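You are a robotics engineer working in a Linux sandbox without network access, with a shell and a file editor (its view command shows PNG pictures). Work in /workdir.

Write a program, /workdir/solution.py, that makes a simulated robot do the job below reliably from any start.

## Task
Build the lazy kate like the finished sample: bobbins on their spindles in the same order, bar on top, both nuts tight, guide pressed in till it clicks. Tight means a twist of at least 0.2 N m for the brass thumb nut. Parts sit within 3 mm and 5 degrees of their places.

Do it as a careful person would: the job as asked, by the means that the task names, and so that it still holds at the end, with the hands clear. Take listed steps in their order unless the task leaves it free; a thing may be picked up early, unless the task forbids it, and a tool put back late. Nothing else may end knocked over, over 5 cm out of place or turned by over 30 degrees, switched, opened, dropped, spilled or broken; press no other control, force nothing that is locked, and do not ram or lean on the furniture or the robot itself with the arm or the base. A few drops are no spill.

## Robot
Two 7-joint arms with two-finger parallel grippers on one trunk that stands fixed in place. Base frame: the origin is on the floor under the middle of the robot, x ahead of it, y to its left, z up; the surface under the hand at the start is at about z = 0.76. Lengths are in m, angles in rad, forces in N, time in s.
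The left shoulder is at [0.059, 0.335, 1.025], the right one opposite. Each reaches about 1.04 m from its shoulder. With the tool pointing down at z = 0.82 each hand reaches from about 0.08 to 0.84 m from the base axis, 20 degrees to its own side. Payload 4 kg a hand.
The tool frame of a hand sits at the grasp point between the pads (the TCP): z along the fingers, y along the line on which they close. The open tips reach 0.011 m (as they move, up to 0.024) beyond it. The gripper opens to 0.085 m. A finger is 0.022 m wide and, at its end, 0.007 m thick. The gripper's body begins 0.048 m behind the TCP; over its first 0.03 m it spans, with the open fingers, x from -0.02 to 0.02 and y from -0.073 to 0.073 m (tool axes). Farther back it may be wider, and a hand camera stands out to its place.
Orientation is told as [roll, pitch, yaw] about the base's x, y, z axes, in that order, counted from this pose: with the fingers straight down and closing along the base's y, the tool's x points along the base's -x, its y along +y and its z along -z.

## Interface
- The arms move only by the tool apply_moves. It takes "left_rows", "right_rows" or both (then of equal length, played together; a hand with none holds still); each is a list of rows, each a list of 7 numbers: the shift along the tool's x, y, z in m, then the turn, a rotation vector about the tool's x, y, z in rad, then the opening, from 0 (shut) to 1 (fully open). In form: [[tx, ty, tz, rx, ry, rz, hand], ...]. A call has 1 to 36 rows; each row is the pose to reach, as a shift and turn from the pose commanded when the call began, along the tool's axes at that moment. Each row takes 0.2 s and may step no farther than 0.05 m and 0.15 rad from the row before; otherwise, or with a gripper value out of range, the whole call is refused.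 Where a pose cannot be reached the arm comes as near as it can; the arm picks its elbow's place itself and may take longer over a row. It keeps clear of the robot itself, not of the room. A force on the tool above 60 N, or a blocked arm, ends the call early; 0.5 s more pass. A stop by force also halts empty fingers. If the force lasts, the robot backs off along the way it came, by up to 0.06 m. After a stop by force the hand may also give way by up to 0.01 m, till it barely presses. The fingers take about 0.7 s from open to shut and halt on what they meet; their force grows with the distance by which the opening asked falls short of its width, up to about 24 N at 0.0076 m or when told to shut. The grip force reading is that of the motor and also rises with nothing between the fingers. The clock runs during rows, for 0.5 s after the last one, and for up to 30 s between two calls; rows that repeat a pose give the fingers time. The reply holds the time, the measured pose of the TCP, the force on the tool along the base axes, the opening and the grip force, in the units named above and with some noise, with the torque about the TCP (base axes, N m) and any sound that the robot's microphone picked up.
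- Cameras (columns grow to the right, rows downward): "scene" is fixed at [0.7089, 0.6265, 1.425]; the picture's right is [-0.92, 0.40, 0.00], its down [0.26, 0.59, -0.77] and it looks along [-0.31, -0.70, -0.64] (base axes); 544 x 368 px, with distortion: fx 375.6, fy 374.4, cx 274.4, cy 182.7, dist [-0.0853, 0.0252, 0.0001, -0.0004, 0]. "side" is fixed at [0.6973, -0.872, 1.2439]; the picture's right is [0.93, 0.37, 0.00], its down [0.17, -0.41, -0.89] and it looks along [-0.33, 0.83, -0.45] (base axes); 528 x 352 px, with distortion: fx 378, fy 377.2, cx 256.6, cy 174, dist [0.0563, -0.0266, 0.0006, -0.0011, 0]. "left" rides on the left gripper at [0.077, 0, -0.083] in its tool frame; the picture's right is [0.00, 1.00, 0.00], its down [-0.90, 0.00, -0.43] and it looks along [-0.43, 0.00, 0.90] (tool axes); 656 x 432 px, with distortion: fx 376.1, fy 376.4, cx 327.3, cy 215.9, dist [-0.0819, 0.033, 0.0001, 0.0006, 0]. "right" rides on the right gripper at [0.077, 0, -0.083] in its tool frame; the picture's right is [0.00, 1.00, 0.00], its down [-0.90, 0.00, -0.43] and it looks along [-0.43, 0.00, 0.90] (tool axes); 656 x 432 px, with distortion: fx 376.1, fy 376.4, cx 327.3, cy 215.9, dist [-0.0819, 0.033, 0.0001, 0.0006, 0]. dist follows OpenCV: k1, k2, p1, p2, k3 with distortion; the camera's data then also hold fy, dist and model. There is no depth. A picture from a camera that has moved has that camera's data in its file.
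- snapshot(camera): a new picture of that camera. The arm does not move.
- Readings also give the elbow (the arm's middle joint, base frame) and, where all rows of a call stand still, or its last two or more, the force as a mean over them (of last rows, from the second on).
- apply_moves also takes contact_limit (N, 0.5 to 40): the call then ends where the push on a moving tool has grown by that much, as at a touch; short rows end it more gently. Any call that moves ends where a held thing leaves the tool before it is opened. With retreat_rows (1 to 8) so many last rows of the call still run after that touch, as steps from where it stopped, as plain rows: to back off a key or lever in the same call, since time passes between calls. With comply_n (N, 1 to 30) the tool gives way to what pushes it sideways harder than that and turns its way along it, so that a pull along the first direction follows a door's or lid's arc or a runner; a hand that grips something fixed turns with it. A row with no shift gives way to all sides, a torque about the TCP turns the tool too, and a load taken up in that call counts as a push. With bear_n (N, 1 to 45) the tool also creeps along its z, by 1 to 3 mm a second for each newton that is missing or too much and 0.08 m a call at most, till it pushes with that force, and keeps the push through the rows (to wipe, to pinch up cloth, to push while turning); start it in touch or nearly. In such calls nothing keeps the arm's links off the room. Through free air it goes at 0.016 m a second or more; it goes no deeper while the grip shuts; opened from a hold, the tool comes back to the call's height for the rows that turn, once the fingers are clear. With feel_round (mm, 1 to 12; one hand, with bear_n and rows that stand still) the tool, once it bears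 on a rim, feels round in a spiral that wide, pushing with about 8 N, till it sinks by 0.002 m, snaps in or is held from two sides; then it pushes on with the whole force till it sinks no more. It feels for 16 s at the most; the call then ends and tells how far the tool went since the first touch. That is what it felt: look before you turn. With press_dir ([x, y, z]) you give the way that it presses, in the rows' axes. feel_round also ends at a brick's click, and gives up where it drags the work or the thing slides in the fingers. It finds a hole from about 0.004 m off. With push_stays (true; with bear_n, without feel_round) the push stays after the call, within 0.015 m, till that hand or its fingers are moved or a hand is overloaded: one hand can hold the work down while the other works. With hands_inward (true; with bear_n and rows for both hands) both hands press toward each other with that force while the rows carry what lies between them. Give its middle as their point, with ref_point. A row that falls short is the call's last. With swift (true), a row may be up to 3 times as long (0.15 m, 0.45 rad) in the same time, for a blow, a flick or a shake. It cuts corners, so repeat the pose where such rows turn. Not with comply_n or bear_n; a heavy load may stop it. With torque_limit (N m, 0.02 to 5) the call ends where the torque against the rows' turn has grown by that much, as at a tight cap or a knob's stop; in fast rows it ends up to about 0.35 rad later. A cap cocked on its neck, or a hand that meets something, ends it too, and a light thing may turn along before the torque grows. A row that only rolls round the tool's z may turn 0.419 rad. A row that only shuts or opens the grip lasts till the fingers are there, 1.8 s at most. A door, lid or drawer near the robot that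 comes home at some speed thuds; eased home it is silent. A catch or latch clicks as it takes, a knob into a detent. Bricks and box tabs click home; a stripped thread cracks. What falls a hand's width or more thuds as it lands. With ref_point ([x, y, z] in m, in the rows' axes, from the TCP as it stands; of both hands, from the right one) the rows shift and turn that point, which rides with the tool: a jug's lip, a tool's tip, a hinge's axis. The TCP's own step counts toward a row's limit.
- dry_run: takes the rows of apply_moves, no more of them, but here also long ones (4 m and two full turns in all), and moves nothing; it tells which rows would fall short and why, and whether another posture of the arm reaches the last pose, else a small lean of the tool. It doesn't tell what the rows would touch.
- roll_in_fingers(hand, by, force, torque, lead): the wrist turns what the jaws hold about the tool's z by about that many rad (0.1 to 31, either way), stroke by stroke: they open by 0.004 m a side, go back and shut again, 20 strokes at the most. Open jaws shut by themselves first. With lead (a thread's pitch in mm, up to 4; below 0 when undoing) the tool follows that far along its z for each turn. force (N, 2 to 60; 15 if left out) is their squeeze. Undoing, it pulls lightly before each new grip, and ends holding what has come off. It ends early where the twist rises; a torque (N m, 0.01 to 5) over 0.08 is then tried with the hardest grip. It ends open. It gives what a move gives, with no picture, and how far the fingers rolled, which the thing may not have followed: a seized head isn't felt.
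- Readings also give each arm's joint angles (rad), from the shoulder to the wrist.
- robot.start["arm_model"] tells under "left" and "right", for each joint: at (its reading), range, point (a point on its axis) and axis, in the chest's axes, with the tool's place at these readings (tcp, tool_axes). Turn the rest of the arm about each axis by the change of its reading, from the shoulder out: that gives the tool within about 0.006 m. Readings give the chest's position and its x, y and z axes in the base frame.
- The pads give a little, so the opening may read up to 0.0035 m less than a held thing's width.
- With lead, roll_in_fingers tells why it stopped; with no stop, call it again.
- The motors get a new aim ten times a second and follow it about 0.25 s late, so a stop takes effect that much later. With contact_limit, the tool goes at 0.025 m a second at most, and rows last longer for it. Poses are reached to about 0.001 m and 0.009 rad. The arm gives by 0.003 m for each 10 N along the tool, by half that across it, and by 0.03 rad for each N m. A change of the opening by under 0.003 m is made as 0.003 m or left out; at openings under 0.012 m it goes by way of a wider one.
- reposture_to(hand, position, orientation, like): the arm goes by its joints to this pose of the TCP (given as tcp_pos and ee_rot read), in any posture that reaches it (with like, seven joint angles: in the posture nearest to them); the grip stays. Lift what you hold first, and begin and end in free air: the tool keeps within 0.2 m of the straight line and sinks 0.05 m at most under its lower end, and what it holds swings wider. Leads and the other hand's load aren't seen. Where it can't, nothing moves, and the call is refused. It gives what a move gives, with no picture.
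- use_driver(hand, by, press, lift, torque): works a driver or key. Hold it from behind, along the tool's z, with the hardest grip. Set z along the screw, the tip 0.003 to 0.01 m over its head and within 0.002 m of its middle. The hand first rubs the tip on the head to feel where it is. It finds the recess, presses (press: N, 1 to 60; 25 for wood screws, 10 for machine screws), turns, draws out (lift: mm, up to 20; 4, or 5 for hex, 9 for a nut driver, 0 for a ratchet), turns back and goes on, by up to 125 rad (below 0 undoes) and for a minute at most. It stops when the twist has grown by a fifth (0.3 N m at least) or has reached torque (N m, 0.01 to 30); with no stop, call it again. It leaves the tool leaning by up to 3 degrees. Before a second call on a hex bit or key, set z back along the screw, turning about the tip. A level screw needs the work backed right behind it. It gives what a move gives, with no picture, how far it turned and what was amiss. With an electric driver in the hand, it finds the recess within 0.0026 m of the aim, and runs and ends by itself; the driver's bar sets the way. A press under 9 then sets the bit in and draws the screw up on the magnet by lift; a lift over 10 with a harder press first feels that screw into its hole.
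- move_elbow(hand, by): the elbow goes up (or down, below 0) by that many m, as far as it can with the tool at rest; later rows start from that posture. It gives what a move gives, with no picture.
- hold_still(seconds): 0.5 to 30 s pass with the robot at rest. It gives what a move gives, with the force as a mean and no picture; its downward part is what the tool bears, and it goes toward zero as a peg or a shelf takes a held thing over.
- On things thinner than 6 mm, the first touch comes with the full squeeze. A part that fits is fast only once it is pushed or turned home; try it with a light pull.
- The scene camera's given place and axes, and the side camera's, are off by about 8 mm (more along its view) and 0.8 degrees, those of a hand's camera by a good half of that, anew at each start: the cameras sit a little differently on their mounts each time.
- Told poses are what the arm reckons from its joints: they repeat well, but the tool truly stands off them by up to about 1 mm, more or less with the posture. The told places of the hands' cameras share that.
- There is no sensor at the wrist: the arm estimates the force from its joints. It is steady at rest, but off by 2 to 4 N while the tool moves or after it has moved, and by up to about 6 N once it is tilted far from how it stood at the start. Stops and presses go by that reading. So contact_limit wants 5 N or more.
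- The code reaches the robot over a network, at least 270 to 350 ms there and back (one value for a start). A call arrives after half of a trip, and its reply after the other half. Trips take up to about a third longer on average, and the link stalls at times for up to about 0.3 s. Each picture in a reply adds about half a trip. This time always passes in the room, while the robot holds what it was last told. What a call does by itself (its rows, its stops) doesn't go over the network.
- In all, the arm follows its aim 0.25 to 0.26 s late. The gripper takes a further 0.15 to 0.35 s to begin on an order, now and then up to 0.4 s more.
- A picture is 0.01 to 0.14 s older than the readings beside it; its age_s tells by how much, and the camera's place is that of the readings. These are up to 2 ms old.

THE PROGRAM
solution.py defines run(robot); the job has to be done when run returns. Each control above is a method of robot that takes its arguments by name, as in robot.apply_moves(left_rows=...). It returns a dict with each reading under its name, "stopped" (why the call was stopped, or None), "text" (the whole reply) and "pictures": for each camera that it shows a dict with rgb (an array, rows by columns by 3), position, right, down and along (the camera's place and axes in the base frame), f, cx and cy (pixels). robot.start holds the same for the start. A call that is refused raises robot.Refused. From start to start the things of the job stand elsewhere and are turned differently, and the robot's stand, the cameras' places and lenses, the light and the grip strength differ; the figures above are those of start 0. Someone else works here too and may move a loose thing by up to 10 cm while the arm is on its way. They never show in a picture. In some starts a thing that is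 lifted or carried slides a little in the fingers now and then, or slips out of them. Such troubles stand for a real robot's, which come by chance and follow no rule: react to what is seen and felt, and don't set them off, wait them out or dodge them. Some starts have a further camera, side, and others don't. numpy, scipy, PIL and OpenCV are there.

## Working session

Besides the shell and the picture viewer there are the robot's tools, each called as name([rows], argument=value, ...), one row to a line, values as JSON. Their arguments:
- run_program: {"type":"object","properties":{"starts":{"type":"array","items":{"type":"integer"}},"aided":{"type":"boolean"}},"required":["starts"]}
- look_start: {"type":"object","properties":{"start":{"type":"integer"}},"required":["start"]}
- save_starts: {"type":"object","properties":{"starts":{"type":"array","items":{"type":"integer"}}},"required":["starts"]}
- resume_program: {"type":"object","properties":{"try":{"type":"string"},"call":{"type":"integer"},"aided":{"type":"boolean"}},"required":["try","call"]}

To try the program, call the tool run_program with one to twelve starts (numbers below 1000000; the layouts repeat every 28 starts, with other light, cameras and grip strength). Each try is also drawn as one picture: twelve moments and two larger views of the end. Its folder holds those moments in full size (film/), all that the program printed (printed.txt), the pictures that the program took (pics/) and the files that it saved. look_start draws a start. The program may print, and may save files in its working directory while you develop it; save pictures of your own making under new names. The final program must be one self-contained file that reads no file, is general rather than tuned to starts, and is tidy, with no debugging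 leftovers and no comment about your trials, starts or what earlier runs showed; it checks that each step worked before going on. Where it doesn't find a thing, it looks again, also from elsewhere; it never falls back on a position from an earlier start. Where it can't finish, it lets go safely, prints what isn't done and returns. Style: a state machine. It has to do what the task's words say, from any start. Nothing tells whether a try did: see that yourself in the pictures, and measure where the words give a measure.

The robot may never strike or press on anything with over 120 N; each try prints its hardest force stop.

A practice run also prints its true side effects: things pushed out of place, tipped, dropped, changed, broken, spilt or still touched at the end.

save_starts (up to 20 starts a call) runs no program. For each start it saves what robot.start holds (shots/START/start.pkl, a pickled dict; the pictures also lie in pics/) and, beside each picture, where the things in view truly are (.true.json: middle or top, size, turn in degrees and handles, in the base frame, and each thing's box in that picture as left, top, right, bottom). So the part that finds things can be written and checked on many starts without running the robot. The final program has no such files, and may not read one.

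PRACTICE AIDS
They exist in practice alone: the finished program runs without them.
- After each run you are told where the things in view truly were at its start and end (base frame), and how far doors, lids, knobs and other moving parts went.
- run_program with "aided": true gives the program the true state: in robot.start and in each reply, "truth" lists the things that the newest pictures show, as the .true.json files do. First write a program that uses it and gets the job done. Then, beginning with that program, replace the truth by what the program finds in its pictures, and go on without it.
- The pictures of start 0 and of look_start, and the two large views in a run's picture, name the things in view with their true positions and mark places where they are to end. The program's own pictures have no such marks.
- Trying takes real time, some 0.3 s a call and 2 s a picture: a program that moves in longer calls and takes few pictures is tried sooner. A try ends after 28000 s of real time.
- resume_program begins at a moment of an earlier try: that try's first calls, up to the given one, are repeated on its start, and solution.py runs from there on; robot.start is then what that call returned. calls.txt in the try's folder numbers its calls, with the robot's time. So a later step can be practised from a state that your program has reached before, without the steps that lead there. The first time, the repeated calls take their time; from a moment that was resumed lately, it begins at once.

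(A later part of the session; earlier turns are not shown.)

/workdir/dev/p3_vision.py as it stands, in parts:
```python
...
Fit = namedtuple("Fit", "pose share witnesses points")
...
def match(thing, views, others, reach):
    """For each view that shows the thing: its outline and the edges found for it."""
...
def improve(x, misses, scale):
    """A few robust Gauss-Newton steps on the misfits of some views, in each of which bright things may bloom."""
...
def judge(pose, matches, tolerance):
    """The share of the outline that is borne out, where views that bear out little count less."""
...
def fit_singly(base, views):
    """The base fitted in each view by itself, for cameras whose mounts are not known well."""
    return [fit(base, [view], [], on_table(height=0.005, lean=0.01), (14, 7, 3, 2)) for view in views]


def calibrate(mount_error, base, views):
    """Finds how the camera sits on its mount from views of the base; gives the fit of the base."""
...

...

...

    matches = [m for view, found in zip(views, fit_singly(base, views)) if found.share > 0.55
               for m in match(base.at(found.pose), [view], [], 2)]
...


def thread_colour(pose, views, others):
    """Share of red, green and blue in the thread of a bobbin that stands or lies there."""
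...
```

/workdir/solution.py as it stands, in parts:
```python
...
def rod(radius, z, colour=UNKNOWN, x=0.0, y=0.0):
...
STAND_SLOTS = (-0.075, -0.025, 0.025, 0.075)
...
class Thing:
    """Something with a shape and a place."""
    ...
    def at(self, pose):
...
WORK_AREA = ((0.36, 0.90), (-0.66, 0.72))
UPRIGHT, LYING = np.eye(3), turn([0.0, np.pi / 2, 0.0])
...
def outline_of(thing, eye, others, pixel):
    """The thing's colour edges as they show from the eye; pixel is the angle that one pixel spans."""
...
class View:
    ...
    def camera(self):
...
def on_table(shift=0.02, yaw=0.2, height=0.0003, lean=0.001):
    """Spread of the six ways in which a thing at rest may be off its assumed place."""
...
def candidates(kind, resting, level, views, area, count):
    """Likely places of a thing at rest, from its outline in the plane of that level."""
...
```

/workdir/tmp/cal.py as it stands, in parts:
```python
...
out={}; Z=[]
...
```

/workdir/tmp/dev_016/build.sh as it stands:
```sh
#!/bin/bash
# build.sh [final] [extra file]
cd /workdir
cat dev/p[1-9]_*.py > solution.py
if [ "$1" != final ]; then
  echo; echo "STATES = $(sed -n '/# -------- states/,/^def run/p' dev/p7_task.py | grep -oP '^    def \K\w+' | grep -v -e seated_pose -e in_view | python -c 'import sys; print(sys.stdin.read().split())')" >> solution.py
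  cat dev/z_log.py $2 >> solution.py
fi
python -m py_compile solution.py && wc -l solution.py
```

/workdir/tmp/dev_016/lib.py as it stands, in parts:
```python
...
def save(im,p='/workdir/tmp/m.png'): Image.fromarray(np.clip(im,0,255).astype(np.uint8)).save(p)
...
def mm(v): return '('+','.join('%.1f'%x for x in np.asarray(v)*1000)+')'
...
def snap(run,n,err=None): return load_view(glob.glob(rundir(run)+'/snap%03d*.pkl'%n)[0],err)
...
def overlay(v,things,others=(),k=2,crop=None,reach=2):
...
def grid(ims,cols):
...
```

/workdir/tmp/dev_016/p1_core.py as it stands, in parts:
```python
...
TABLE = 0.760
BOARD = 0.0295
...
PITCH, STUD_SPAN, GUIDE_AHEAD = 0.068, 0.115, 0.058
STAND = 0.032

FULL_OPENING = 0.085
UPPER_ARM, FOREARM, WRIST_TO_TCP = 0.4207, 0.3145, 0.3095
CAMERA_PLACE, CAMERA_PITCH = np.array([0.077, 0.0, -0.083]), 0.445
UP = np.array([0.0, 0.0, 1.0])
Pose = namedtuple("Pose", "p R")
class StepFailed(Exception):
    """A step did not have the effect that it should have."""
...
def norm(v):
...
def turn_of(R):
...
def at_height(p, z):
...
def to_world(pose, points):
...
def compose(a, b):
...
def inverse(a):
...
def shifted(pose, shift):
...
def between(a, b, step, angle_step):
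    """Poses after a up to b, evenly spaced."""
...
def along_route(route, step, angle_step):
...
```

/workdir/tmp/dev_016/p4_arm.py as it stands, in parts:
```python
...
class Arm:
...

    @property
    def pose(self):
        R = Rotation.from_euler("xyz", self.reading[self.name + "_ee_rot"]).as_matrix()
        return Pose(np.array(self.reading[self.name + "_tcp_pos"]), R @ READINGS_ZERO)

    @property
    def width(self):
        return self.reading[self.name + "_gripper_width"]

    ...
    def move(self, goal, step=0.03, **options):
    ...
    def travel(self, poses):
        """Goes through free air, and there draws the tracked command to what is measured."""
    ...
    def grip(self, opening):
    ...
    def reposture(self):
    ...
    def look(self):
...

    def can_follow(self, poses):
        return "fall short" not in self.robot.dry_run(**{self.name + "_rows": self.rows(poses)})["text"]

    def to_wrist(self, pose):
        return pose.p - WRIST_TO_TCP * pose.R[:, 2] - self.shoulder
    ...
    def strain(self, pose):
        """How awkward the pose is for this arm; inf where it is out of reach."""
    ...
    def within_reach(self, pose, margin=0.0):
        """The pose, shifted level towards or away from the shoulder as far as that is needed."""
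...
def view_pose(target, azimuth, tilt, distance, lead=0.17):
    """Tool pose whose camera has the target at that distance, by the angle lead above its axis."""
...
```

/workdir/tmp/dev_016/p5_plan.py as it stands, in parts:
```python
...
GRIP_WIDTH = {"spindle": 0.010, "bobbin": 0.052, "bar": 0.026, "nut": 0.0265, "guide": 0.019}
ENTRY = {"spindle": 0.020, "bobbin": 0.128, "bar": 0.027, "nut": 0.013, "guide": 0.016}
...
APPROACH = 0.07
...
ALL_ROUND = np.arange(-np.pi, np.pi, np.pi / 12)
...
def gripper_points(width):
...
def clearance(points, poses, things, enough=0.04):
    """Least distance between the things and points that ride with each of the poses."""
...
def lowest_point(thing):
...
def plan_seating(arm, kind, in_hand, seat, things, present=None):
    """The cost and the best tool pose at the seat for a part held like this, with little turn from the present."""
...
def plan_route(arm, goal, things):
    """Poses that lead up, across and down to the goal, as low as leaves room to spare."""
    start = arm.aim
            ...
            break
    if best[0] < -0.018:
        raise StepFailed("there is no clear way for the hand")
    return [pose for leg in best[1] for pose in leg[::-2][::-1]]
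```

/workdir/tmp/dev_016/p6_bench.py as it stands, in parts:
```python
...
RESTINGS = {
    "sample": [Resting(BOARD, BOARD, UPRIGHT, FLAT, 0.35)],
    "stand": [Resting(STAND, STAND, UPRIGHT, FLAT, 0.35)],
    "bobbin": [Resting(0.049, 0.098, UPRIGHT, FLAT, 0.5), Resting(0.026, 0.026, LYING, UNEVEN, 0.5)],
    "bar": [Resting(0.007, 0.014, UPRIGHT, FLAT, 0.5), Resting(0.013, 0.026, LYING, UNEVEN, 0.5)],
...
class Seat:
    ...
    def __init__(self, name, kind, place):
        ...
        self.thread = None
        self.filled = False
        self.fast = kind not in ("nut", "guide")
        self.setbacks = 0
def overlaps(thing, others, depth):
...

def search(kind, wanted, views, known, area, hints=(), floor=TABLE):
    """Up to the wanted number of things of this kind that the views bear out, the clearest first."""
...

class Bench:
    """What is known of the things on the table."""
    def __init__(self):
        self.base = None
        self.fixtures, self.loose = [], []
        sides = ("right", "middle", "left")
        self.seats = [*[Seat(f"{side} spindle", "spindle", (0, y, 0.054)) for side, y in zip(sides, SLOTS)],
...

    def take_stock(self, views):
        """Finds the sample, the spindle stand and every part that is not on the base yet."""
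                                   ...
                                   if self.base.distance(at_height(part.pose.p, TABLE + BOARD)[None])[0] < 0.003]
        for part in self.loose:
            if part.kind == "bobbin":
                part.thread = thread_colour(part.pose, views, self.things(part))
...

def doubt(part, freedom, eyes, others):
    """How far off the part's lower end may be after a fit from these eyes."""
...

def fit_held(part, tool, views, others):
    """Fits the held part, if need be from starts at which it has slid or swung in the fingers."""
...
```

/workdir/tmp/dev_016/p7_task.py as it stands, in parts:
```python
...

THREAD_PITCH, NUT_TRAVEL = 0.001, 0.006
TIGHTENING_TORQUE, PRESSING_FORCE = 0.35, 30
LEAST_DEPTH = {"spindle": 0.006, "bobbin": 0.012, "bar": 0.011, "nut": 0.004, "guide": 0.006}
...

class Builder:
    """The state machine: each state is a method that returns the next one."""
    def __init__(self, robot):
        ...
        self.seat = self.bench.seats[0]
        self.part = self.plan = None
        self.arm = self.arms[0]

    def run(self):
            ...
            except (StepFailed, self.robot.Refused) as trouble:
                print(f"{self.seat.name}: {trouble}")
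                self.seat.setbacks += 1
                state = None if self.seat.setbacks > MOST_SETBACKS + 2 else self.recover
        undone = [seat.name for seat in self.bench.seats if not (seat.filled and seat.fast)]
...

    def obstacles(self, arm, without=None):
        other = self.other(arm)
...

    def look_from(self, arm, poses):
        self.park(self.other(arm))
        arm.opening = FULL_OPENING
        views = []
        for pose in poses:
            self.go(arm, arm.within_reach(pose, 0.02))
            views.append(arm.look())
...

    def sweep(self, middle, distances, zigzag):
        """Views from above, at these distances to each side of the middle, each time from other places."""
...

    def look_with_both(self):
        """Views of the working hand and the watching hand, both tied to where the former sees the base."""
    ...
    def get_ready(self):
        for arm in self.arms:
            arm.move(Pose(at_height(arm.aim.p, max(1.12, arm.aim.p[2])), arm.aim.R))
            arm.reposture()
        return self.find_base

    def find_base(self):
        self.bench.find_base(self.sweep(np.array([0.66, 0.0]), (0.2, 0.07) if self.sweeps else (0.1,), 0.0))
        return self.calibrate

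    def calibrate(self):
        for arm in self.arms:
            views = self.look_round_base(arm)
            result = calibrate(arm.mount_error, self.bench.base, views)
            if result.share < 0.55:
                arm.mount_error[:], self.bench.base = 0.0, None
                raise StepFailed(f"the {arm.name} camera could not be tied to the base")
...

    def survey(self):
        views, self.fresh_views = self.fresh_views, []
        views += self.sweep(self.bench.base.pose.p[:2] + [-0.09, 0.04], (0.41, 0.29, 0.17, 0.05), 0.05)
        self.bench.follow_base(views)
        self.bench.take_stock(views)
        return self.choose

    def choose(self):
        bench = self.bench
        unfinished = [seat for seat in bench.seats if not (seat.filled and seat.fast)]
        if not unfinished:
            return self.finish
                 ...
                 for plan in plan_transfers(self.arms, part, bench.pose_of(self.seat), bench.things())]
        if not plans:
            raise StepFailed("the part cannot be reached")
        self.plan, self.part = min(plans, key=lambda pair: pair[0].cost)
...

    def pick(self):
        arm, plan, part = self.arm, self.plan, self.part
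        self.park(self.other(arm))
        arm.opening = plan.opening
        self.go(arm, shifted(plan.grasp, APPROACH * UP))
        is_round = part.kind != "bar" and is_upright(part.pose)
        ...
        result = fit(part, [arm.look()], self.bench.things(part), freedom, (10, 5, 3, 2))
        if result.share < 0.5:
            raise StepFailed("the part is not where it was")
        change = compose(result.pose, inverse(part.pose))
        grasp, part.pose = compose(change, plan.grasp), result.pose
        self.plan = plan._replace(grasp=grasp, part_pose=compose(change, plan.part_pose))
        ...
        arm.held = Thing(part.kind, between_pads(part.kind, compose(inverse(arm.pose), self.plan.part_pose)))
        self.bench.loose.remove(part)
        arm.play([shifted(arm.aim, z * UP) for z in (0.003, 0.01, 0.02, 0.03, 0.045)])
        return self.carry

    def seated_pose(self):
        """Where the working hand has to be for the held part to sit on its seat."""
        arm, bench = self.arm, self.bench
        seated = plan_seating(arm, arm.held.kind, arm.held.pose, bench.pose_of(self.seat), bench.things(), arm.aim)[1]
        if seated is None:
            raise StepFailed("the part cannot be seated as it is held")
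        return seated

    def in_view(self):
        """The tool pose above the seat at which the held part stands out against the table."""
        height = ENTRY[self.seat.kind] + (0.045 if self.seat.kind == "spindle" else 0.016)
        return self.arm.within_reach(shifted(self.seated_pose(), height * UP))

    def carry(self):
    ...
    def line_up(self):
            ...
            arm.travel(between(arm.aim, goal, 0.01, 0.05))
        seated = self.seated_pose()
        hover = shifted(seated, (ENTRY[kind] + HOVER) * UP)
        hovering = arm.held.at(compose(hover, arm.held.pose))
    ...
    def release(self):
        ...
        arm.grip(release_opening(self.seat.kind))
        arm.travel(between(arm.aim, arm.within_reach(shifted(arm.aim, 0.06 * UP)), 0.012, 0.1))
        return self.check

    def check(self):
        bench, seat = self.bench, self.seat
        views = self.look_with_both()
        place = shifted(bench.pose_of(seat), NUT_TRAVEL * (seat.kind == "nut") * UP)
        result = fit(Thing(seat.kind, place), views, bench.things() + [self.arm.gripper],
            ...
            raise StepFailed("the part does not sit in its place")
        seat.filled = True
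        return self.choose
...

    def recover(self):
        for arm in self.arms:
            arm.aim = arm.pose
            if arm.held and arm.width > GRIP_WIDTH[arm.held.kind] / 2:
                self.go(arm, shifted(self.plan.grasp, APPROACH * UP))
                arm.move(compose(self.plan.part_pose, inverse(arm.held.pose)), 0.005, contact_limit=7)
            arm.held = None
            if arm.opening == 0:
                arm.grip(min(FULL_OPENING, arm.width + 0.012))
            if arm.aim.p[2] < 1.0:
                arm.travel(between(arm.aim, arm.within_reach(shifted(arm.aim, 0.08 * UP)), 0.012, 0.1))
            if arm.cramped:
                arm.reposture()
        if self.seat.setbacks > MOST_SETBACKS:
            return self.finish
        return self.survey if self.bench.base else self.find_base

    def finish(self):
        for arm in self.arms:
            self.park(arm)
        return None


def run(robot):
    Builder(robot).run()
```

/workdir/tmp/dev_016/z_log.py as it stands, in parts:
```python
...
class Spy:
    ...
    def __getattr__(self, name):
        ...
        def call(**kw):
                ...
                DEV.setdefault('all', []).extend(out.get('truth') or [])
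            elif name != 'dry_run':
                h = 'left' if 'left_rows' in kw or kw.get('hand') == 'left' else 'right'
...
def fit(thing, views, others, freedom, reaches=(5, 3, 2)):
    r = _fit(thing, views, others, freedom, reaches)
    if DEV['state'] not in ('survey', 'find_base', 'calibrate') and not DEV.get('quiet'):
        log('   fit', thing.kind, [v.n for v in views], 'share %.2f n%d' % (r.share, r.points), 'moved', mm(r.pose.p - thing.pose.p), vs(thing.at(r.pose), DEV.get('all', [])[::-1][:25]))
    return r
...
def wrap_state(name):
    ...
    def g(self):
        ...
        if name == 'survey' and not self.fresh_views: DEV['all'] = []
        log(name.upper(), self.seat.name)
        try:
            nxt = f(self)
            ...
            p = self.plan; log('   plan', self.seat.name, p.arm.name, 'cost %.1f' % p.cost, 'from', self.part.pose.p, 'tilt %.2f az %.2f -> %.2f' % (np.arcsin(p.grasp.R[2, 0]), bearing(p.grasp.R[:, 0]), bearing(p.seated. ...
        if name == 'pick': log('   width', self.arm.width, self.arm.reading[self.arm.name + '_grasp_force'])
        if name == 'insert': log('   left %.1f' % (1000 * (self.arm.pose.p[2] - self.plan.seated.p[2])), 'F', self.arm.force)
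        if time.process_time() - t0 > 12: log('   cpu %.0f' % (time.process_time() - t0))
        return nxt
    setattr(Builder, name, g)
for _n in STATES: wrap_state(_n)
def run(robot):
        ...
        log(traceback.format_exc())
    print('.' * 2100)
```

```bash
cd /workdir && cat > tmp/ed.py <<'EOF'
def sub(path, old, new, count=1):
    path = '/workdir/dev/' + path
    s = open(path).read()
    assert old in s, (path, old[:70])
    open(path, 'w').write(s.replace(old, new, count))
def between_marks(path, a, b, new):
    path = '/workdir/dev/' + path
    s = open(path).read(); i = s.index(a); j = s.index(b, i) if b else len(s)
    open(path, 'w').write(s[:i] + new + s[j:])
EOF
python - <<'EOF'
exec(open('/workdir/tmp/ed.py').read())
sub('p4_arm.py', '''    def can_follow(self, poses):
        return "fall short" not in self.robot.dry_run(**{self.name + "_rows": self.rows(poses)})["text"]
''', '''    def can_follow(self, poses):
        rows = self.rows(poses[::-(len(poses) // 36 + 1)][::-1])
        return not self.robot.dry_run(**{self.name + "_rows": rows}).get(self.name + " hand would fall short")
''')
sub('p4_arm.py', '''    @property
    def load(self):
''', '''    @property
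    def wrist(self):
        """The wrist with the room that the robot keeps round it."""
        return Thing("wrist", self.pose, [rod(0.08, (-WRIST_TO_TCP - 0.07, -0.1))])

    @property
    def load(self):
''')
sub('p5_plan.py', '''    """Poses that lead up, across and down to the goal, as low as leaves room to spare."""''',
 '''    """Poses that lead up, across and down to the goal, as low as leaves room to spare; none if there is no way."""''')
sub('p5_plan.py', '''    if best[0] < -0.018:
        raise StepFailed("there is no clear way for the hand")
    return [pose for leg in best[1] for pose in leg[::-2][::-1]]
''', '''    return [pose for leg in best[1] for pose in leg[::-2][::-1]] if best[0] > -0.018 else []
''')

between_marks('p6_bench.py', 'def search(', 'class Bench', '''def search(kind, wanted, views, known, area, hints, doubted, floor=TABLE):
    """Up to the wanted number of things of this kind that the views bear out, the clearest first."""
    fits, found = [], []
    for resting in RESTINGS[kind][kind == "spindle" and floor > TABLE:] if wanted else ():
        poses = candidates(kind, Pose((floor + resting.height) * UP, resting.axes), floor + resting.outline_height,
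                           views, area, wanted + 7)
        for pose in [*hints, *poses]:
            if not overlaps(Thing(kind, pose), known, 0.009):
                result = fit(Thing(kind, pose), views, known, resting.freedom)
                doubts = sum(part.kind == kind and part.distance(result.pose.p) < 0.008 for part in doubted)
                margin = result.share - resting.least_share - 0.15 * doubts
                if margin > 0 and result.witnesses >= 2:
                    fits.append(((margin + 0.1) * min(result.witnesses, 4), Thing(kind, result.pose)))
        hints, found = (), []
        for _, thing in sorted(fits, key=lambda pair: -pair[0]):
            if len(found) < wanted and not overlaps(thing, known + found, 0.004):
                found.append(thing)
        if len(found) == wanted and kind != "guide":
            break
    return found


''')
sub('p6_bench.py', '''        self.fixtures, self.loose = [], []
        sides''', '''        self.fixtures, self.loose, self.doubted = [], [], []
        sides''')
between_marks('p6_bench.py', '    def take_stock(', '        for part in self.loose:\n            if part.kind == "bobbin"', '''    def shows_part_on(self, seat, views, extras=()):
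        place = shifted(self.pose_of(seat), NUT_TRAVEL * (seat.kind == "nut") * UP)
        result = fit(Thing(seat.kind, place), views, [*self.things(seat), *extras],
                     on_table(0.002, 0.01, 0.003, 0.02), (8, 4, 2, 2))
        return result.share > 0.45 and norm(result.pose.p - place.p) < 0.0045

    def take_stock(self, views):
        """Finds the sample, the spindle stand and every part that is not on the base yet."""
        before, self.fixtures, self.loose = self.fixtures, [], []
        area = (self.base.pose.p[0] + np.array([-0.27, 0.2]), WORK_AREA[1])
        board = [(middle - 0.15, middle + 0.15) for middle in self.base.pose.p[:2]]
        for kind in ("sample", "stand"):
            old = [thing for thing in before if thing.kind == kind]
            self.fixtures += search(kind, 1, views, self.things(), area, [thing.pose for thing in old], []) or old
        for kind in ("bobbin", "bar", "spindle", "nut", "guide"):
            holes = [compose(stand.pose, Pose(np.array([0, y, 0.048]), UPRIGHT))
                     for stand in self.fixtures if (stand.kind, kind) == ("stand", "spindle") for y in STAND_SLOTS]
            wanted = len(self.open_seats(kind))
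            found = search(kind, wanted, views, self.things(), area, holes, self.doubted)
            on_board = search(kind, wanted - len(found), views, self.things() + found, board, [], self.doubted,
                              TABLE + BOARD)
            self.loose += found + [part for part in on_board
                                   if self.base.distance(at_height(part.pose.p, TABLE + BOARD)) < 0.003]
''')
sub('p1_core.py', 'STAND = 0.032\n', 'STAND = 0.032\nTHREAD_PITCH, NUT_TRAVEL = 0.001, 0.006\n')
between_marks('p6_bench.py', 'def doubt(', 'def fit_held', '''def knowledge(part, freedom, eye, others):
    """What a view from this eye tells about the ways in which the part may be off."""
    pixel = 1 / 376
    outline = outline_of(part, eye, others, pixel)
    points = to_world(part.pose, outline.points)
    effect = np.hstack([outline.outward, np.cross(points - part.pose.p, outline.outward)]) @ freedom
    effect /= 3 * pixel * norm(points - eye)[:, None]
    return effect.T @ effect


def plan_watch(observer, tool, part, target, eyes, things):
    """Poses for the free hand, first those that leave least doubt about the lower end of the part in the other."""
    freedom, points = in_fingers(tool, part), gripper_points(FULL_OPENING)
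    known = np.eye(6) + sum(knowledge(part, freedom, eye, things) for eye in eyes)
    end = freedom[:3] + np.cross(freedom[3:].T, (lowest_point(part) - part.pose.p[2]) * UP).T
    options = []
    for azimuth, tilt, distance in itertools.product(ALL_ROUND, (0.7, 0.95, 1.2), (0.28, 0.35)):
        pose = view_pose(target, azimuth, tilt, distance)
        if observer.strain(pose) < 1.5 and clearance(points, [pose], things + [part]) > 0.03:
            gain = knowledge(part, freedom, to_world(pose, CAMERA_PLACE), things)
            doubt = np.sqrt(np.trace(end @ np.linalg.solve(known + gain, end.T)))
            options.append((2000 * doubt + observer.strain(pose), pose))
    return [pose for _, pose in sorted(options, key=lambda pair: pair[0])]


''')

between_marks('p7_task.py', 'THREAD_PITCH, NUT', 'TIGHTENING', '')
between_marks('p7_task.py', '    def obstacles(', '    def look_from(', '''    def obstacles(self, arm):
        other = self.other(arm)
        return self.bench.things() + [other.gripper, other.wrist] + ([other.load] if other.held else [])

    def try_going(self, arm, goal):
        if norm(goal.p - arm.aim.p) + norm(turn_of(goal.R @ arm.aim.R.T)) < 0.005:
            return True
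        route = plan_route(arm, goal, self.obstacles(arm))
        if not (route and arm.can_follow(route)):
            return False
        arm.travel(route)
        return True

    def go(self, arm, goal):
        if not (self.try_going(arm, goal) or (self.try_going(arm, arm.ready) and self.try_going(arm, goal))):
            arm.cramped = True
            raise StepFailed(f"there is no clear way for the {arm.name} hand")

    def park(self, arm):
        if norm(arm.ready.p - arm.aim.p) > 0.02:
            self.go(arm, arm.ready)

    def rise(self, arm, height):
        arm.travel(between(arm.aim, arm.within_reach(shifted(arm.aim, height * UP)), 0.012, 0.1))

''')
between_marks('p7_task.py', '        views = []\n        for pose in poses:\n            self.go', '    def sweep', '''        return [arm.look() for pose in poses if self.try_going(arm, arm.within_reach(pose, 0.02))]

''')
between_marks('p7_task.py', '    def look_with_both(', '    # -------- states', '''    def own_view(self):
        """The working hand's view, which also tells where the base stands for this hand."""
        arm, view = self.arm, self.arm.look()
        seen = self.bench.fit_base([view], [arm.load] if arm.held else [], on_table(0.003, 0.015, 0.0007), (10, 5, 3, 2))
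        self.base_seen = seen.share > 0.45
        if self.base_seen:
            self.bench.base.pose = seen.pose
        return view

    def side_view(self):
        """The free hand's view, tied to where the working hand has the base."""
        arm, view = self.arm, self.other(self.arm).look()
        seen = self.bench.fit_base([view], [arm.gripper] + ([arm.load] if arm.held else []),
                                   on_table(0.004, 0.02, 0.0015, 0.003), (12, 6, 3, 2))
        if seen.share > 0.45:
            view.told = compose(compose(self.bench.base.pose, inverse(seen.pose)), view.told)
            self.base_seen = True
        return view

    def seated_pose(self):
        """Where the working hand has to be for the held part to sit on its seat."""
        arm, bench = self.arm, self.bench
        seated = plan_seating(arm, arm.held.kind, arm.held.pose, bench.pose_of(self.seat), bench.things(), arm.aim)[1]
        if seated is None:
            raise BadHold("the part cannot be seated as it is held")
        return seated

    def in_view(self):
        """The tool pose above the seat at which the held part stands out against the table."""
        height = ENTRY[self.seat.kind] + (0.045 if self.seat.kind == "spindle" else 0.016)
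        return self.arm.within_reach(shifted(self.seated_pose(), height * UP))

    def locate_held(self):
        """Measures how the part sits in the fingers, from further sides if it is not as expected."""
        arm, observer, part = self.arm, self.other(self.arm), self.arm.load
        things, target = self.bench.things() + [arm.gripper], (part.pose.p + self.bench.pose_of(self.seat).p) / 2
        wrists = [arm.wrist, arm.wrist.at(self.seated_pose())]
        views, observer.opening = [self.own_view()], FULL_OPENING
        for looks in range(3):
            poses = plan_watch(observer, arm.pose, part, target, [view.camera.p for view in views], things + wrists)
            if any(self.try_going(observer, pose) for pose in poses[:12]):
                views.append(self.side_view())
            result = fit_held(part, arm.pose, views, things)
            change = norm(result.pose.p - part.pose.p) + part.radius * norm(turn_of(result.pose.R @ part.pose.R.T))
            if self.base_seen and result.share > 0.55 and (looks or change < 0.0025 and not self.seat.setbacks):
                break
        if not self.base_seen:
            raise StepFailed("the base is not where it was")
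        if result.share > 0.4:
            arm.held.pose = compose(inverse(arm.pose), result.pose)

''')
between_marks('p7_task.py', '    def survey(', '    def choose', '''    def survey(self):
        views = self.fresh_views or self.look_round_base(self.arm)
        self.fresh_views = []
        views += self.sweep(self.bench.base.pose.p[:2] + [-0.09, 0.04], (0.41, 0.29, 0.17, 0.05), 0.05)
        self.bench.follow_base(views)
        if self.seat.tried and not self.seat.filled:
            self.seat.filled = self.bench.shows_part_on(self.seat, views)
        self.bench.take_stock(views)
        return self.choose

''')
sub('p6_bench.py', '        self.filled = False\n', '        self.tried = self.filled = False\n')
between_marks('p7_task.py', '        if not plans:\n', '    def pick', '''        for arm in self.arms:
            if arm is not self.arm:
                self.park(arm)
        for plan, part in sorted(plans, key=lambda pair: pair[0].cost)[:10]:
            self.plan, self.part, self.arm = plan, part, plan.arm
            self.park(self.other(self.arm))
            above = [Pose(at_height(pose.p, 1.0), pose.R) for pose in (plan.grasp, plan.seated)]
            above = [self.arm.within_reach(pose, 0.01) for pose in above]
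            way = [self.arm.aim, above[0], plan.grasp, above[0], above[1], plan.seated]
            if self.arm.can_follow(along_route(way, 0.1, 0.3)):
                return self.pick
        raise StepFailed("the part cannot be reached")

''')
sub('p7_task.py', '''        self.park(self.other(arm))
        arm.opening = plan.opening
''', '''        arm.opening = plan.opening
''')
sub('p7_task.py', '''        if result.share < 0.5:
            raise StepFailed("the part is not where it was")
''', '''        if result.share < 0.5:
            self.bench.doubted.append(part)
            raise StepFailed("the part is not where it was")
''')
between_marks('p7_task.py', '        return self.carry\n\n    def seated_pose', '        seated = self.seated_pose()\n        hover', '''        return self.carry

    def carry(self):
        self.park(self.other(self.arm))
        self.seat.tried = True
        self.go(self.arm, self.in_view())
        return self.line_up

    def line_up(self):
        arm, kind = self.arm, self.seat.kind
        self.locate_held()
        if norm(turn_of(self.in_view().R @ arm.pose.R.T)) > 0.08:
            self.seat.setbacks += 0.25
            return self.carry if self.seat.setbacks < MOST_SETBACKS else self.recover
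''')
sub('p7_task.py', '''        arm.travel(between(arm.aim, arm.within_reach(shifted(arm.aim, 0.06 * UP)), 0.012, 0.1))
        return self.check
''', '''        self.rise(arm, 0.06)
        return self.check
''')
sub('p7_task.py', '''        arm.travel(between(arm.aim, arm.within_reach(shifted(arm.aim, 0.06 * UP)), 0.012, 0.1))
''', '''        self.rise(arm, 0.06)
''')
between_marks('p7_task.py', '        views = self.look_with_both()\n        place', '        seat.filled = True', '''        if not (bench.shows_part_on(seat, [self.own_view(), self.side_view()], [self.arm.gripper])
                or bench.shows_part_on(seat, self.look_round_base(self.arm))):
            raise StepFailed("the part does not sit in its place")
''')
between_marks('p7_task.py', '    def recover(', '    def finish', '''    def recover(self):
        """Frees the hands and picks the way to go on."""
        for arm in self.arms:
            arm.aim = arm.pose
            if arm.held and arm.width < GRIP_WIDTH[arm.held.kind] / 2:
                arm.held = None
            if arm.opening == 0 and not arm.held:
                arm.grip(min(FULL_OPENING, arm.width + 0.012))
            if arm.aim.p[2] < 1.0:
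                self.rise(arm, 0.08)
            if arm.cramped:
                arm.reposture()
        given_up = self.seat.setbacks > MOST_SETBACKS
        if self.arm.held:
            self.retries += 1
            return self.put_back if given_up or self.retries > 2 or isinstance(self.trouble, BadHold) else self.find_again
        return self.finish if given_up else self.survey if self.bench.base else self.find_base

    def find_again(self):
        """With the part still in the hand, the free hand looks for the base."""
        self.bench.follow_base(self.look_round_base(self.other(self.arm)))
        return self.carry

    def put_back(self):
        arm = self.arm
        place = compose(self.plan.part_pose, inverse(arm.held.pose))
        if arm.strain(place) == np.inf or place.R[2, 2] > -0.3:
            place = self.plan.grasp
        self.park(self.other(arm))
        self.go(arm, arm.within_reach(shifted(place, APPROACH * UP)))
        arm.move(place, 0.005, contact_limit=7)
        arm.held = None
        return self.recover

''')
sub('p7_task.py', '''                print(f"{self.seat.name}: {trouble}")
''', '''                print(f"{self.seat.name}: {trouble}")
                self.trouble = trouble
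''')
sub('p7_task.py', '''        self.part = self.plan = None
''', '''        self.part = self.plan = self.trouble = None
        self.base_seen, self.retries = False, 0
''')
sub('p7_task.py', '''        self.bench.loose.remove(part)
''', '''        self.bench.loose.remove(part)
        self.retries = 0
''')
sub('p7_task.py', '''class Builder:''', '''class BadHold(StepFailed):
    """The part has to be taken anew."""


class Builder:''')
sub('z_log.py', '''            elif name != 'dry_run':''', '''            elif name == 'dry_run':
                if 'fall short' in out['text'] or not DEV.get('dry'): log('   dry', {k: v for k, v in out.items() if k != 'text'} if not DEV.get('dry') else out['text'][:230])
                DEV['dry'] = True
            else:''')
sub('z_log.py', '''        log(name.upper(), self.seat.name)
''', '''        if name not in ('release', 'choose', 'carry', 'line_up', 'check', 'pick', 'insert'): log(name.upper(), self.seat.name)
''')
sub('z_log.py', '''    if DEV['state'] not in ('survey', 'find_base', 'calibrate') and not DEV.get('quiet'):''', '''    if DEV['state'] not in ('survey', 'find_base', 'calibrate') and not DEV.get('quiet') and (thing.kind != 'base' or r.share < 0.6 or norm(r.pose.p - thing.pose.p) > 0.003):''')
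sub('z_log.py', '''        log('   fit', thing.kind''', '''        log('   ' + DEV['state'], thing.kind''')
sub('z_log.py', "if name == 'pick': log('   width', self.arm.width, self.arm.reading[self.arm.name + '_grasp_force'])\n        ", "")
sub('z_log.py', "if name == 'insert': log('   left %.1f' % (1000 * (self.arm.pose.p[2] - self.plan.seated.p[2])), 'F', self.arm.force)", "if name == 'insert': log('   insert ->', nxt.__name__, 'left %.1f' % (1000 * (self.arm.pose.p[2] - self.plan.seated.p[2])))")
sub('z_log.py', "    setattr(Builder, name, g)", "    g.__name__ = name\n    setattr(Builder, name, g)")
EOF
echo "MOST_SETBACKS = 2" > tmp/x2.py; dev/build.sh dev tmp/x2.py; grep STATES solution.py | head -1
```

```text
1554 solution.py
STATES = ['get_ready', 'find_base', 'calibrate', 'survey', 'choose', 'pick', 'carry', 'line_up', 'insert', 'press', 'release', 'check', 'fasten', 'recover', 'find_again', 'put_back', 'finish']
```

run_program(starts=[28], aided=true)

```text
start 28: the program ran to its end; ended at 144 s after 85 calls; force stops 0; side effects: none; picture: runs/017_start28/film.png
truly, at the start (base frame, m): wooden spindle middle [0.628, 0.303, 0.84], turned -73.0 degrees; red bobbin middle [0.496, 0.077, 0.809], turned 10.0 degrees; wooden spindle middle [0.642, 0.255, 0.84], turned -73.0 degrees; yellow bobbin middle [0.484, 0.208, 0.809], turned -56.0 degrees; wooden spindle middle [0.657, 0.207, 0.84], turned -73.0 degrees; blue bobbin middle [0.468, 0.305, 0.809], turned -171.0 degrees; top bar middle [0.484, -0.348, 0.767], turned -90.0 degrees; brass thumb nut middle [0.513, -0.178, 0.768], turned -10.0 degrees; brass thumb nut middle [0.462, -0.038, 0.768], turned -155.0 degrees; white thread guide middle [0.564, 0.222, 0.788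], turned -47.0 degrees; spindle stand middle [0.65, 0.231, 0.776], turned -73.0 degrees; lazy kate base middle [0.613, -0.06, 0.842], turned -90.0 degrees; finished sample kate middle [0.633, -0.365, 0.854], turned -90.0 degrees
truly, at the end (base frame, m): wooden spindle middle [0.628, 0.303, 0.84], turned -73.0 degrees; red bobbin middle [0.496, 0.077, 0.809], turned 10.0 degrees; wooden spindle middle [0.642, 0.255, 0.84], turned -73.0 degrees; yellow bobbin middle [0.484, 0.208, 0.809], turned -56.0 degrees; wooden spindle middle [0.657, 0.207, 0.84], turned -73.0 degrees; blue bobbin middle [0.468, 0.305, 0.809], turned -171.0 degrees; top bar middle [0.484, -0.348, 0.767], turned -90.0 degrees; brass thumb nut middle [0.513, -0.178, 0.768], turned -10.0 degrees; brass thumb nut middle [0.462, -0.038, 0.768], turned -155.0 degrees; white thread guide middle [0.564, 0.222, 0.788], turned -47.0 degrees; finished sample kate middle [0.633, -0.365, 0.854], turned -90.0 degrees; spindle stand middle [0.65, 0.231, 0.776], turned -73.0 degrees
truly, parts that move: ball winder chuck turns from 0 (shut) to 360 (open) degrees: 0 at the start, 0 to 0 on the way, 0 at the end; ball winder crank turns from 0 (shut) to 360 (open) degrees: 0 at the start, 0 to 0 on the way, 0 at the end
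right spindle: the left camera could not be tied to the base
right spindle: the left camera could not be tied to the base
right spindle: the left camera could not be tied to the base
Not done: right spindle, middle spindle, left spindle, right bobbin, middle bobbin, left bobbin, top bar, right nut, left nut, thread guide
.............................................................................................................................................................................................................................................................................................................................................................................................................................................................................................................................................................................................................................................................................................................................................................................................................................................................................................................................................................................................................................................................................................................................................................................................................................................................................................................................................................................................................................................................................................................................................................................................................................................................................................................................................................................................................................................................................................................................................................................................................................................................................................................................................................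.......................
```

```bash
cd /workdir && cut -c1-330 runs/017_start28/log.txt | head -20
```

```text
[0 0s] GET_READY right spindle
[4 16s] FIND_BASE right spindle
[5 16s]    dry {'stopped': None, 'every row is in reach': '', 'truth': [{'name': 'wooden spindle', 'centre': [0.628, 0.303, 0.84], 'size': [0.01, 0.01, 0.148], 'yaw': -73.0, 'tilt': 0, 'foot_top_z': [0.766, 0.914]}, {'name': 'red bobbin', 'centre': [0.496, 0.077, 0.809], 'size': [0.052, 0.052, 0.098], 'yaw': 10.0, 'tilt': 0, 'fo
[12 30s] CALIBRATE right spindle
[24 47s]    calib 4 share 0.00 [0. 0. 0. 0. 0. 0.] err(2.0,-5.2,0.0) tilt 0/0.0
[24 47s] !! FAILED calibrate StepFailed('the left camera could not be tied to the base')
[24 47s] RECOVER right spindle
[25 50s] FIND_BASE right spindle
[41 74s] CALIBRATE right spindle
[53 92s]    calib 4 share 0.00 [0. 0. 0. 0. 0. 0.] err(2.0,-5.2,0.0) tilt 0/0.0
[53 92s] !! FAILED calibrate StepFailed('the left camera could not be tied to the base')
[53 92s] RECOVER right spindle
[54 95s] FIND_BASE right spindle
[70 119s] CALIBRATE right spindle
[82 136s]    calib 4 share 0.00 [0. 0. 0. 0. 0. 0.] err(2.0,-5.2,0.0) tilt 0/0.0
[82 136s] !! FAILED calibrate StepFailed('the left camera could not be tied to the base')
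[82 136s] RECOVER right spindle
[83 139s] FINISH right spindle
[85 144s] END ['right spindle', 'middle spindle', 'left spindle', 'right bobbin', 'middle bobbin', 'left bobbin', 'top bar', 'right nut', 'left nut', 'thread guide']
```

```bash
cd /workdir && cat > tmp/t2.py <<'EOF'
exec(open('/workdir/dev/lib.py').read())
V=[snap('017_start28',n) for n in range(2,6)]
base=V[0].things[0]; print(base.pose.p,turn_of(base.pose.R))
for b in (0.8,0.3,0.01):
    BLOOM=b; F=fit_singly(base,V); print(b,[(round(f.share,2),mm(f.pose.p-base.pose.p)) for f in F])
BLOOM=0.8; F=fit_singly(base,V)
save(grid([overlay(v,[base.at(f.pose)],k=1.3) for v,f in zip(V,F)],2))
EOF
python tmp/t2.py
```

```text
[ 0.6365 -0.065   0.7895] [0.     0.     0.0084]
0.8 [(np.float64(1.0), '(-3.3,2.2,11.2)'), (np.float64(0.96), '(-3.6,4.8,11.3)'), (np.float64(0.98), '(-4.0,10.4,9.9)'), (np.float64(0.51), '(-4.9,4.7,4.5)')]
0.3 [(np.float64(1.0), '(-3.3,2.2,11.2)'), (np.float64(0.96), '(-3.6,4.8,11.3)'), (np.float64(0.99), '(-4.0,10.4,9.9)'), (np.float64(0.62), '(-6.6,6.5,9.0)')]
0.01 [(np.float64(1.0), '(-3.3,2.2,11.2)'), (np.float64(0.95), '(-3.6,4.8,11.3)'), (np.float64(0.99), '(-4.0,10.4,9.9)'), (np.float64(0.51), '(-5.0,4.5,5.3)')]
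```

View /workdir/tmp/m.png

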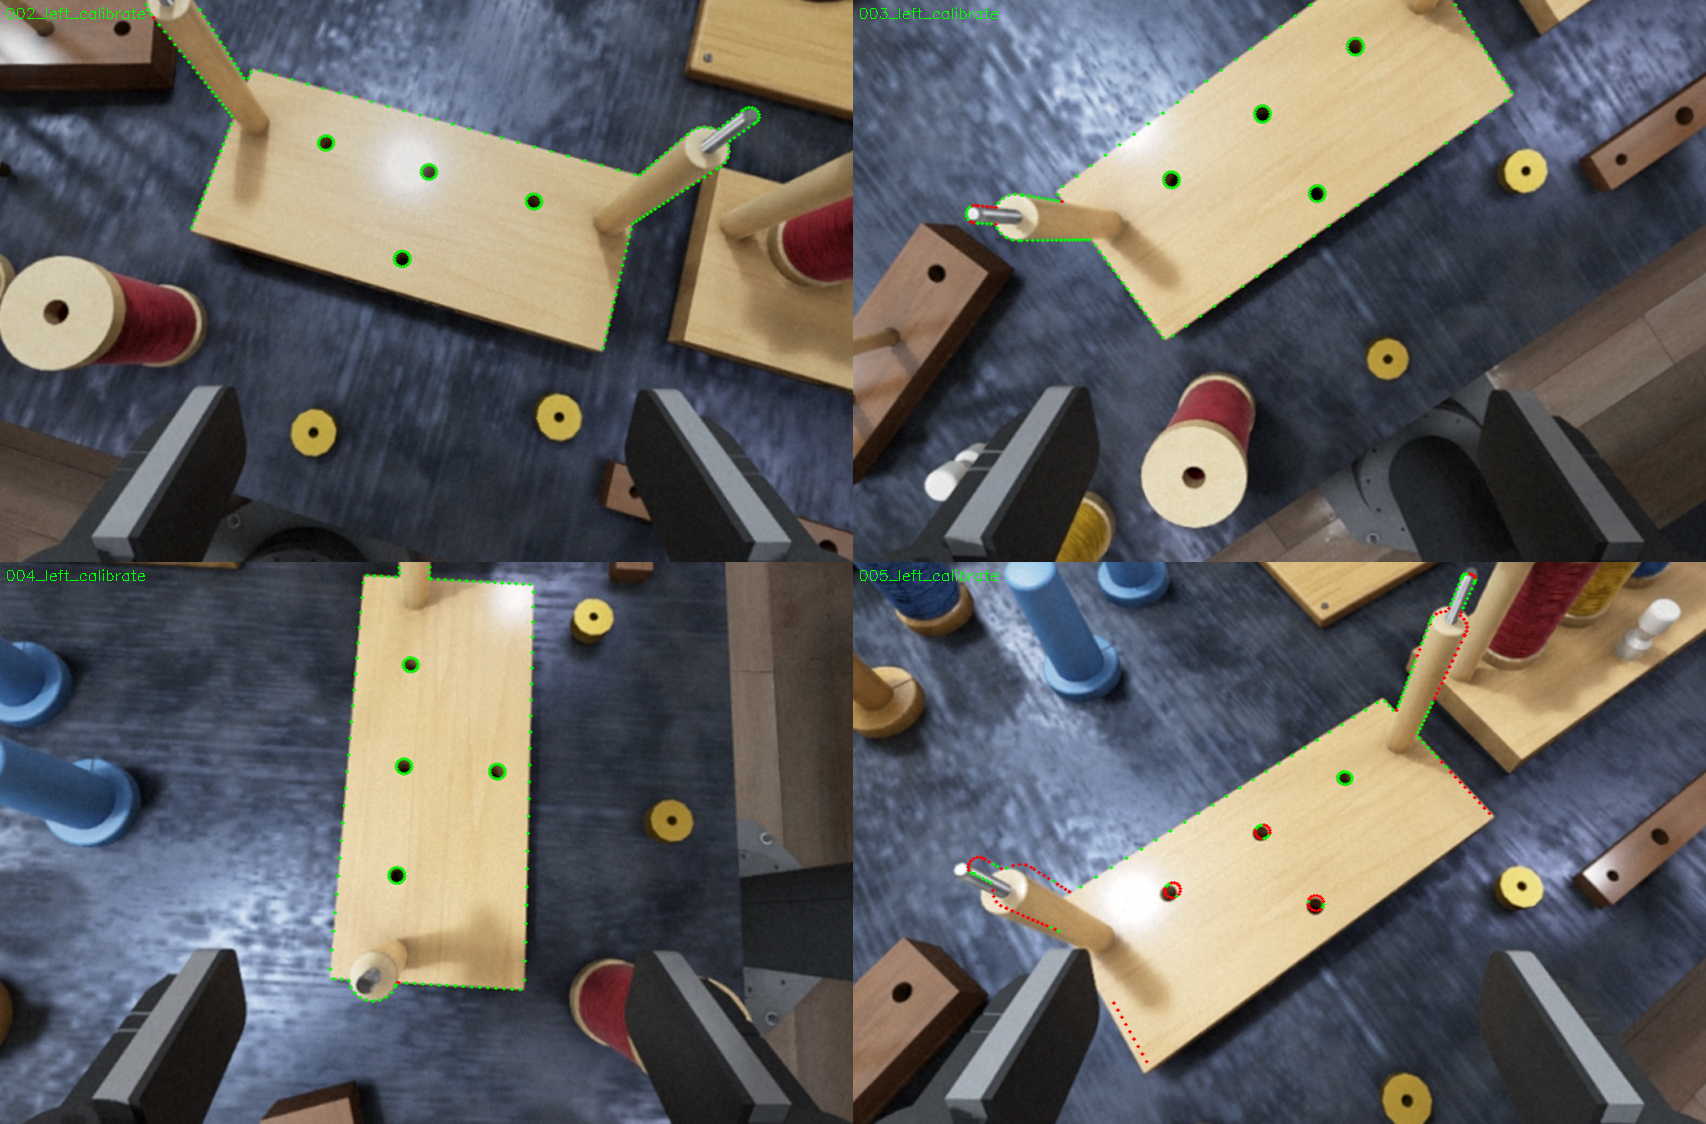

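```bash
cd /workdir && python - <<'EOF'
exec(open('/workdir/tmp/ed.py').read())
between_marks('p3_vision.py', '    matches = [m for view, found in zip(views, fit_singly', 'def thread_colour', '''    matches = [m for view, found in zip(views, fit_singly(base, views)) if found.share > 0.6
               for m in match(base.at(found.pose), [view], [], 2)]
    if len(matches) < 2:
        return Fit(base.pose, 0.0, 0, 0)
    x = improve(np.append(mount_error / spread, np.zeros(6)), misses, 30.0)
    for scale, reach in ((3.0, 5), (2.0, 3), (1.2, 2), (0.8, 2)):
        x = improve(x, misses, scale)
        matches = match(base.at(place(x)), views, [], reach)
    return judge(place(x), matches, 1.0)


''')
sub('p3_vision.py', 'on_table(height=0.005, lean=0.01), (14, 7, 3, 2))', 'on_table(height=0.008, lean=0.01), (14, 10, 7, 3, 2))')
sub('p7_task.py', 'if result.share < 0.55:\n                arm.mount', 'if result.share < 0.6 or result.witnesses < 3:\n                arm.mount')
sub('p4_arm.py', '''        return not self.robot.dry_run(**{self.name + "_rows": rows}).get(self.name + " hand would fall short")''', '''        return "would fall short" not in self.robot.dry_run(**{self.name + "_rows": rows})["text"]''')
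sub('z_log.py', '''                if 'fall short' in out['text'] or not DEV.get('dry'): log('   dry', {k: v for k, v in out.items() if k != 'text'} if not DEV.get('dry') else out['text'][:230])
                DEV['dry'] = True
''', '''                if 'fall short' in out['text']: log('   dry', out['text'][:200].replace(' hand would fall short', ''))
''')
sub('z_log.py', "print('.' * 2100)", "print('.' * 10)")
EOF
cat > tmp/t2.py <<'EOF'
exec(open('/workdir/dev/lib.py').read())
e={'left':np.zeros(6)}
V=[snap('017_start28',n,e) for n in range(2,6)]
base=V[0].things[0]; r=calibrate(e['left'],base,V); print(r.share,r.witnesses,e)
EOF
python tmp/t2.py; python tmp/cal.py | tail -2;  dev/build.sh dev tmp/x2.py
```

```text
0.8848484848484849 4 {'left': array([-0.0042, -0.002 ,  0.0103,  0.0017,  0.0023, -0.0007])}
014_start30 | l 0.91 e(-0.8,2.7,5.7) r(-14.9,0.2,-0.4) b(0.9,0.6,-0.2) yaw 1.4 | r 0.90 e(0.9,0.2,-8.8) r(-9.6,-0.4,-3.1) b(-0.2,-0.8,-0.8) yaw 1.1 0.3s
[-0.9  0.1  0.6 -2.7  1.1 -0.2 -0.   0.  -0.3] [2.4 2.  6.5 5.3 4.8 5.2 0.8 0.7 0.5]

1553 solution.py
```

run_program(starts=[28], aided=true)

```text
start 28: the program ran to its end; ended at 962 s after 497 calls; force stops 0; side effects: none; picture: runs/018_start28/film.png
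truly, at the start (base frame, m): wooden spindle middle [0.628, 0.303, 0.84], turned -73.0 degrees; red bobbin middle [0.496, 0.077, 0.809], turned 10.0 degrees; wooden spindle middle [0.642, 0.255, 0.84], turned -73.0 degrees; yellow bobbin middle [0.484, 0.208, 0.809], turned -56.0 degrees; wooden spindle middle [0.657, 0.207, 0.84], turned -73.0 degrees; blue bobbin middle [0.468, 0.305, 0.809], turned -171.0 degrees; top bar middle [0.484, -0.348, 0.767], turned -90.0 degrees; brass thumb nut middle [0.513, -0.178, 0.768], turned -10.0 degrees; brass thumb nut middle [0.462, -0.038, 0.768], turned -155.0 degrees; white thread guide middle [0.564, 0.222, 0.788], turned -47.0 degrees; spindle stand middle [0.65, 0.231, 0.776], turned -73.0 degrees; lazy kate base middle [0.613, -0.06, 0.842], turned -90.0 degrees; finished sample kate middle [0.633, -0.365, 0.854], turned -90.0 degrees
truly, at the end (base frame, m): wooden spindle middle [0.635, -0.128, 0.843], turned -134.0 degrees; red bobbin middle [0.635, 0.008, 0.838], turned 14.0 degrees; wooden spindle middle [0.635, -0.06, 0.843], turned -80.0 degrees; yellow bobbin middle [0.635, -0.061, 0.838], turned -55.0 degrees; wooden spindle middle [0.635, 0.008, 0.843], turned -72.0 degrees; blue bobbin middle [0.636, -0.128, 0.838], turned -175.0 degrees; top bar middle [0.635, -0.06, 0.904], turned -90.0 degrees; brass thumb nut middle [0.635, 0.055, 0.925], turned 66.0 degrees; brass thumb nut middle [0.635, -0.175, 0.919], turned 175.0 degrees; white thread guide middle [0.564, 0.222, 0.788], turned -47.0 degrees; finished sample kate middle [0.633, -0.365, 0.854], turned -90.0 degrees; spindle stand middle [0.648, 0.236, 0.776], turned -74.0 degrees
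truly, parts that move: ball winder chuck turns from 0 (shut) to 360 (open) degrees: 0 at the start, 0 to 0 on the way, 0 at the end; ball winder crank turns from 0 (shut) to 360 (open) degrees: 0 at the start, 0 to 0 on the way, 0 at the end
left nut: the part does not sit in its place
Not done: left nut, thread guide
..........
```

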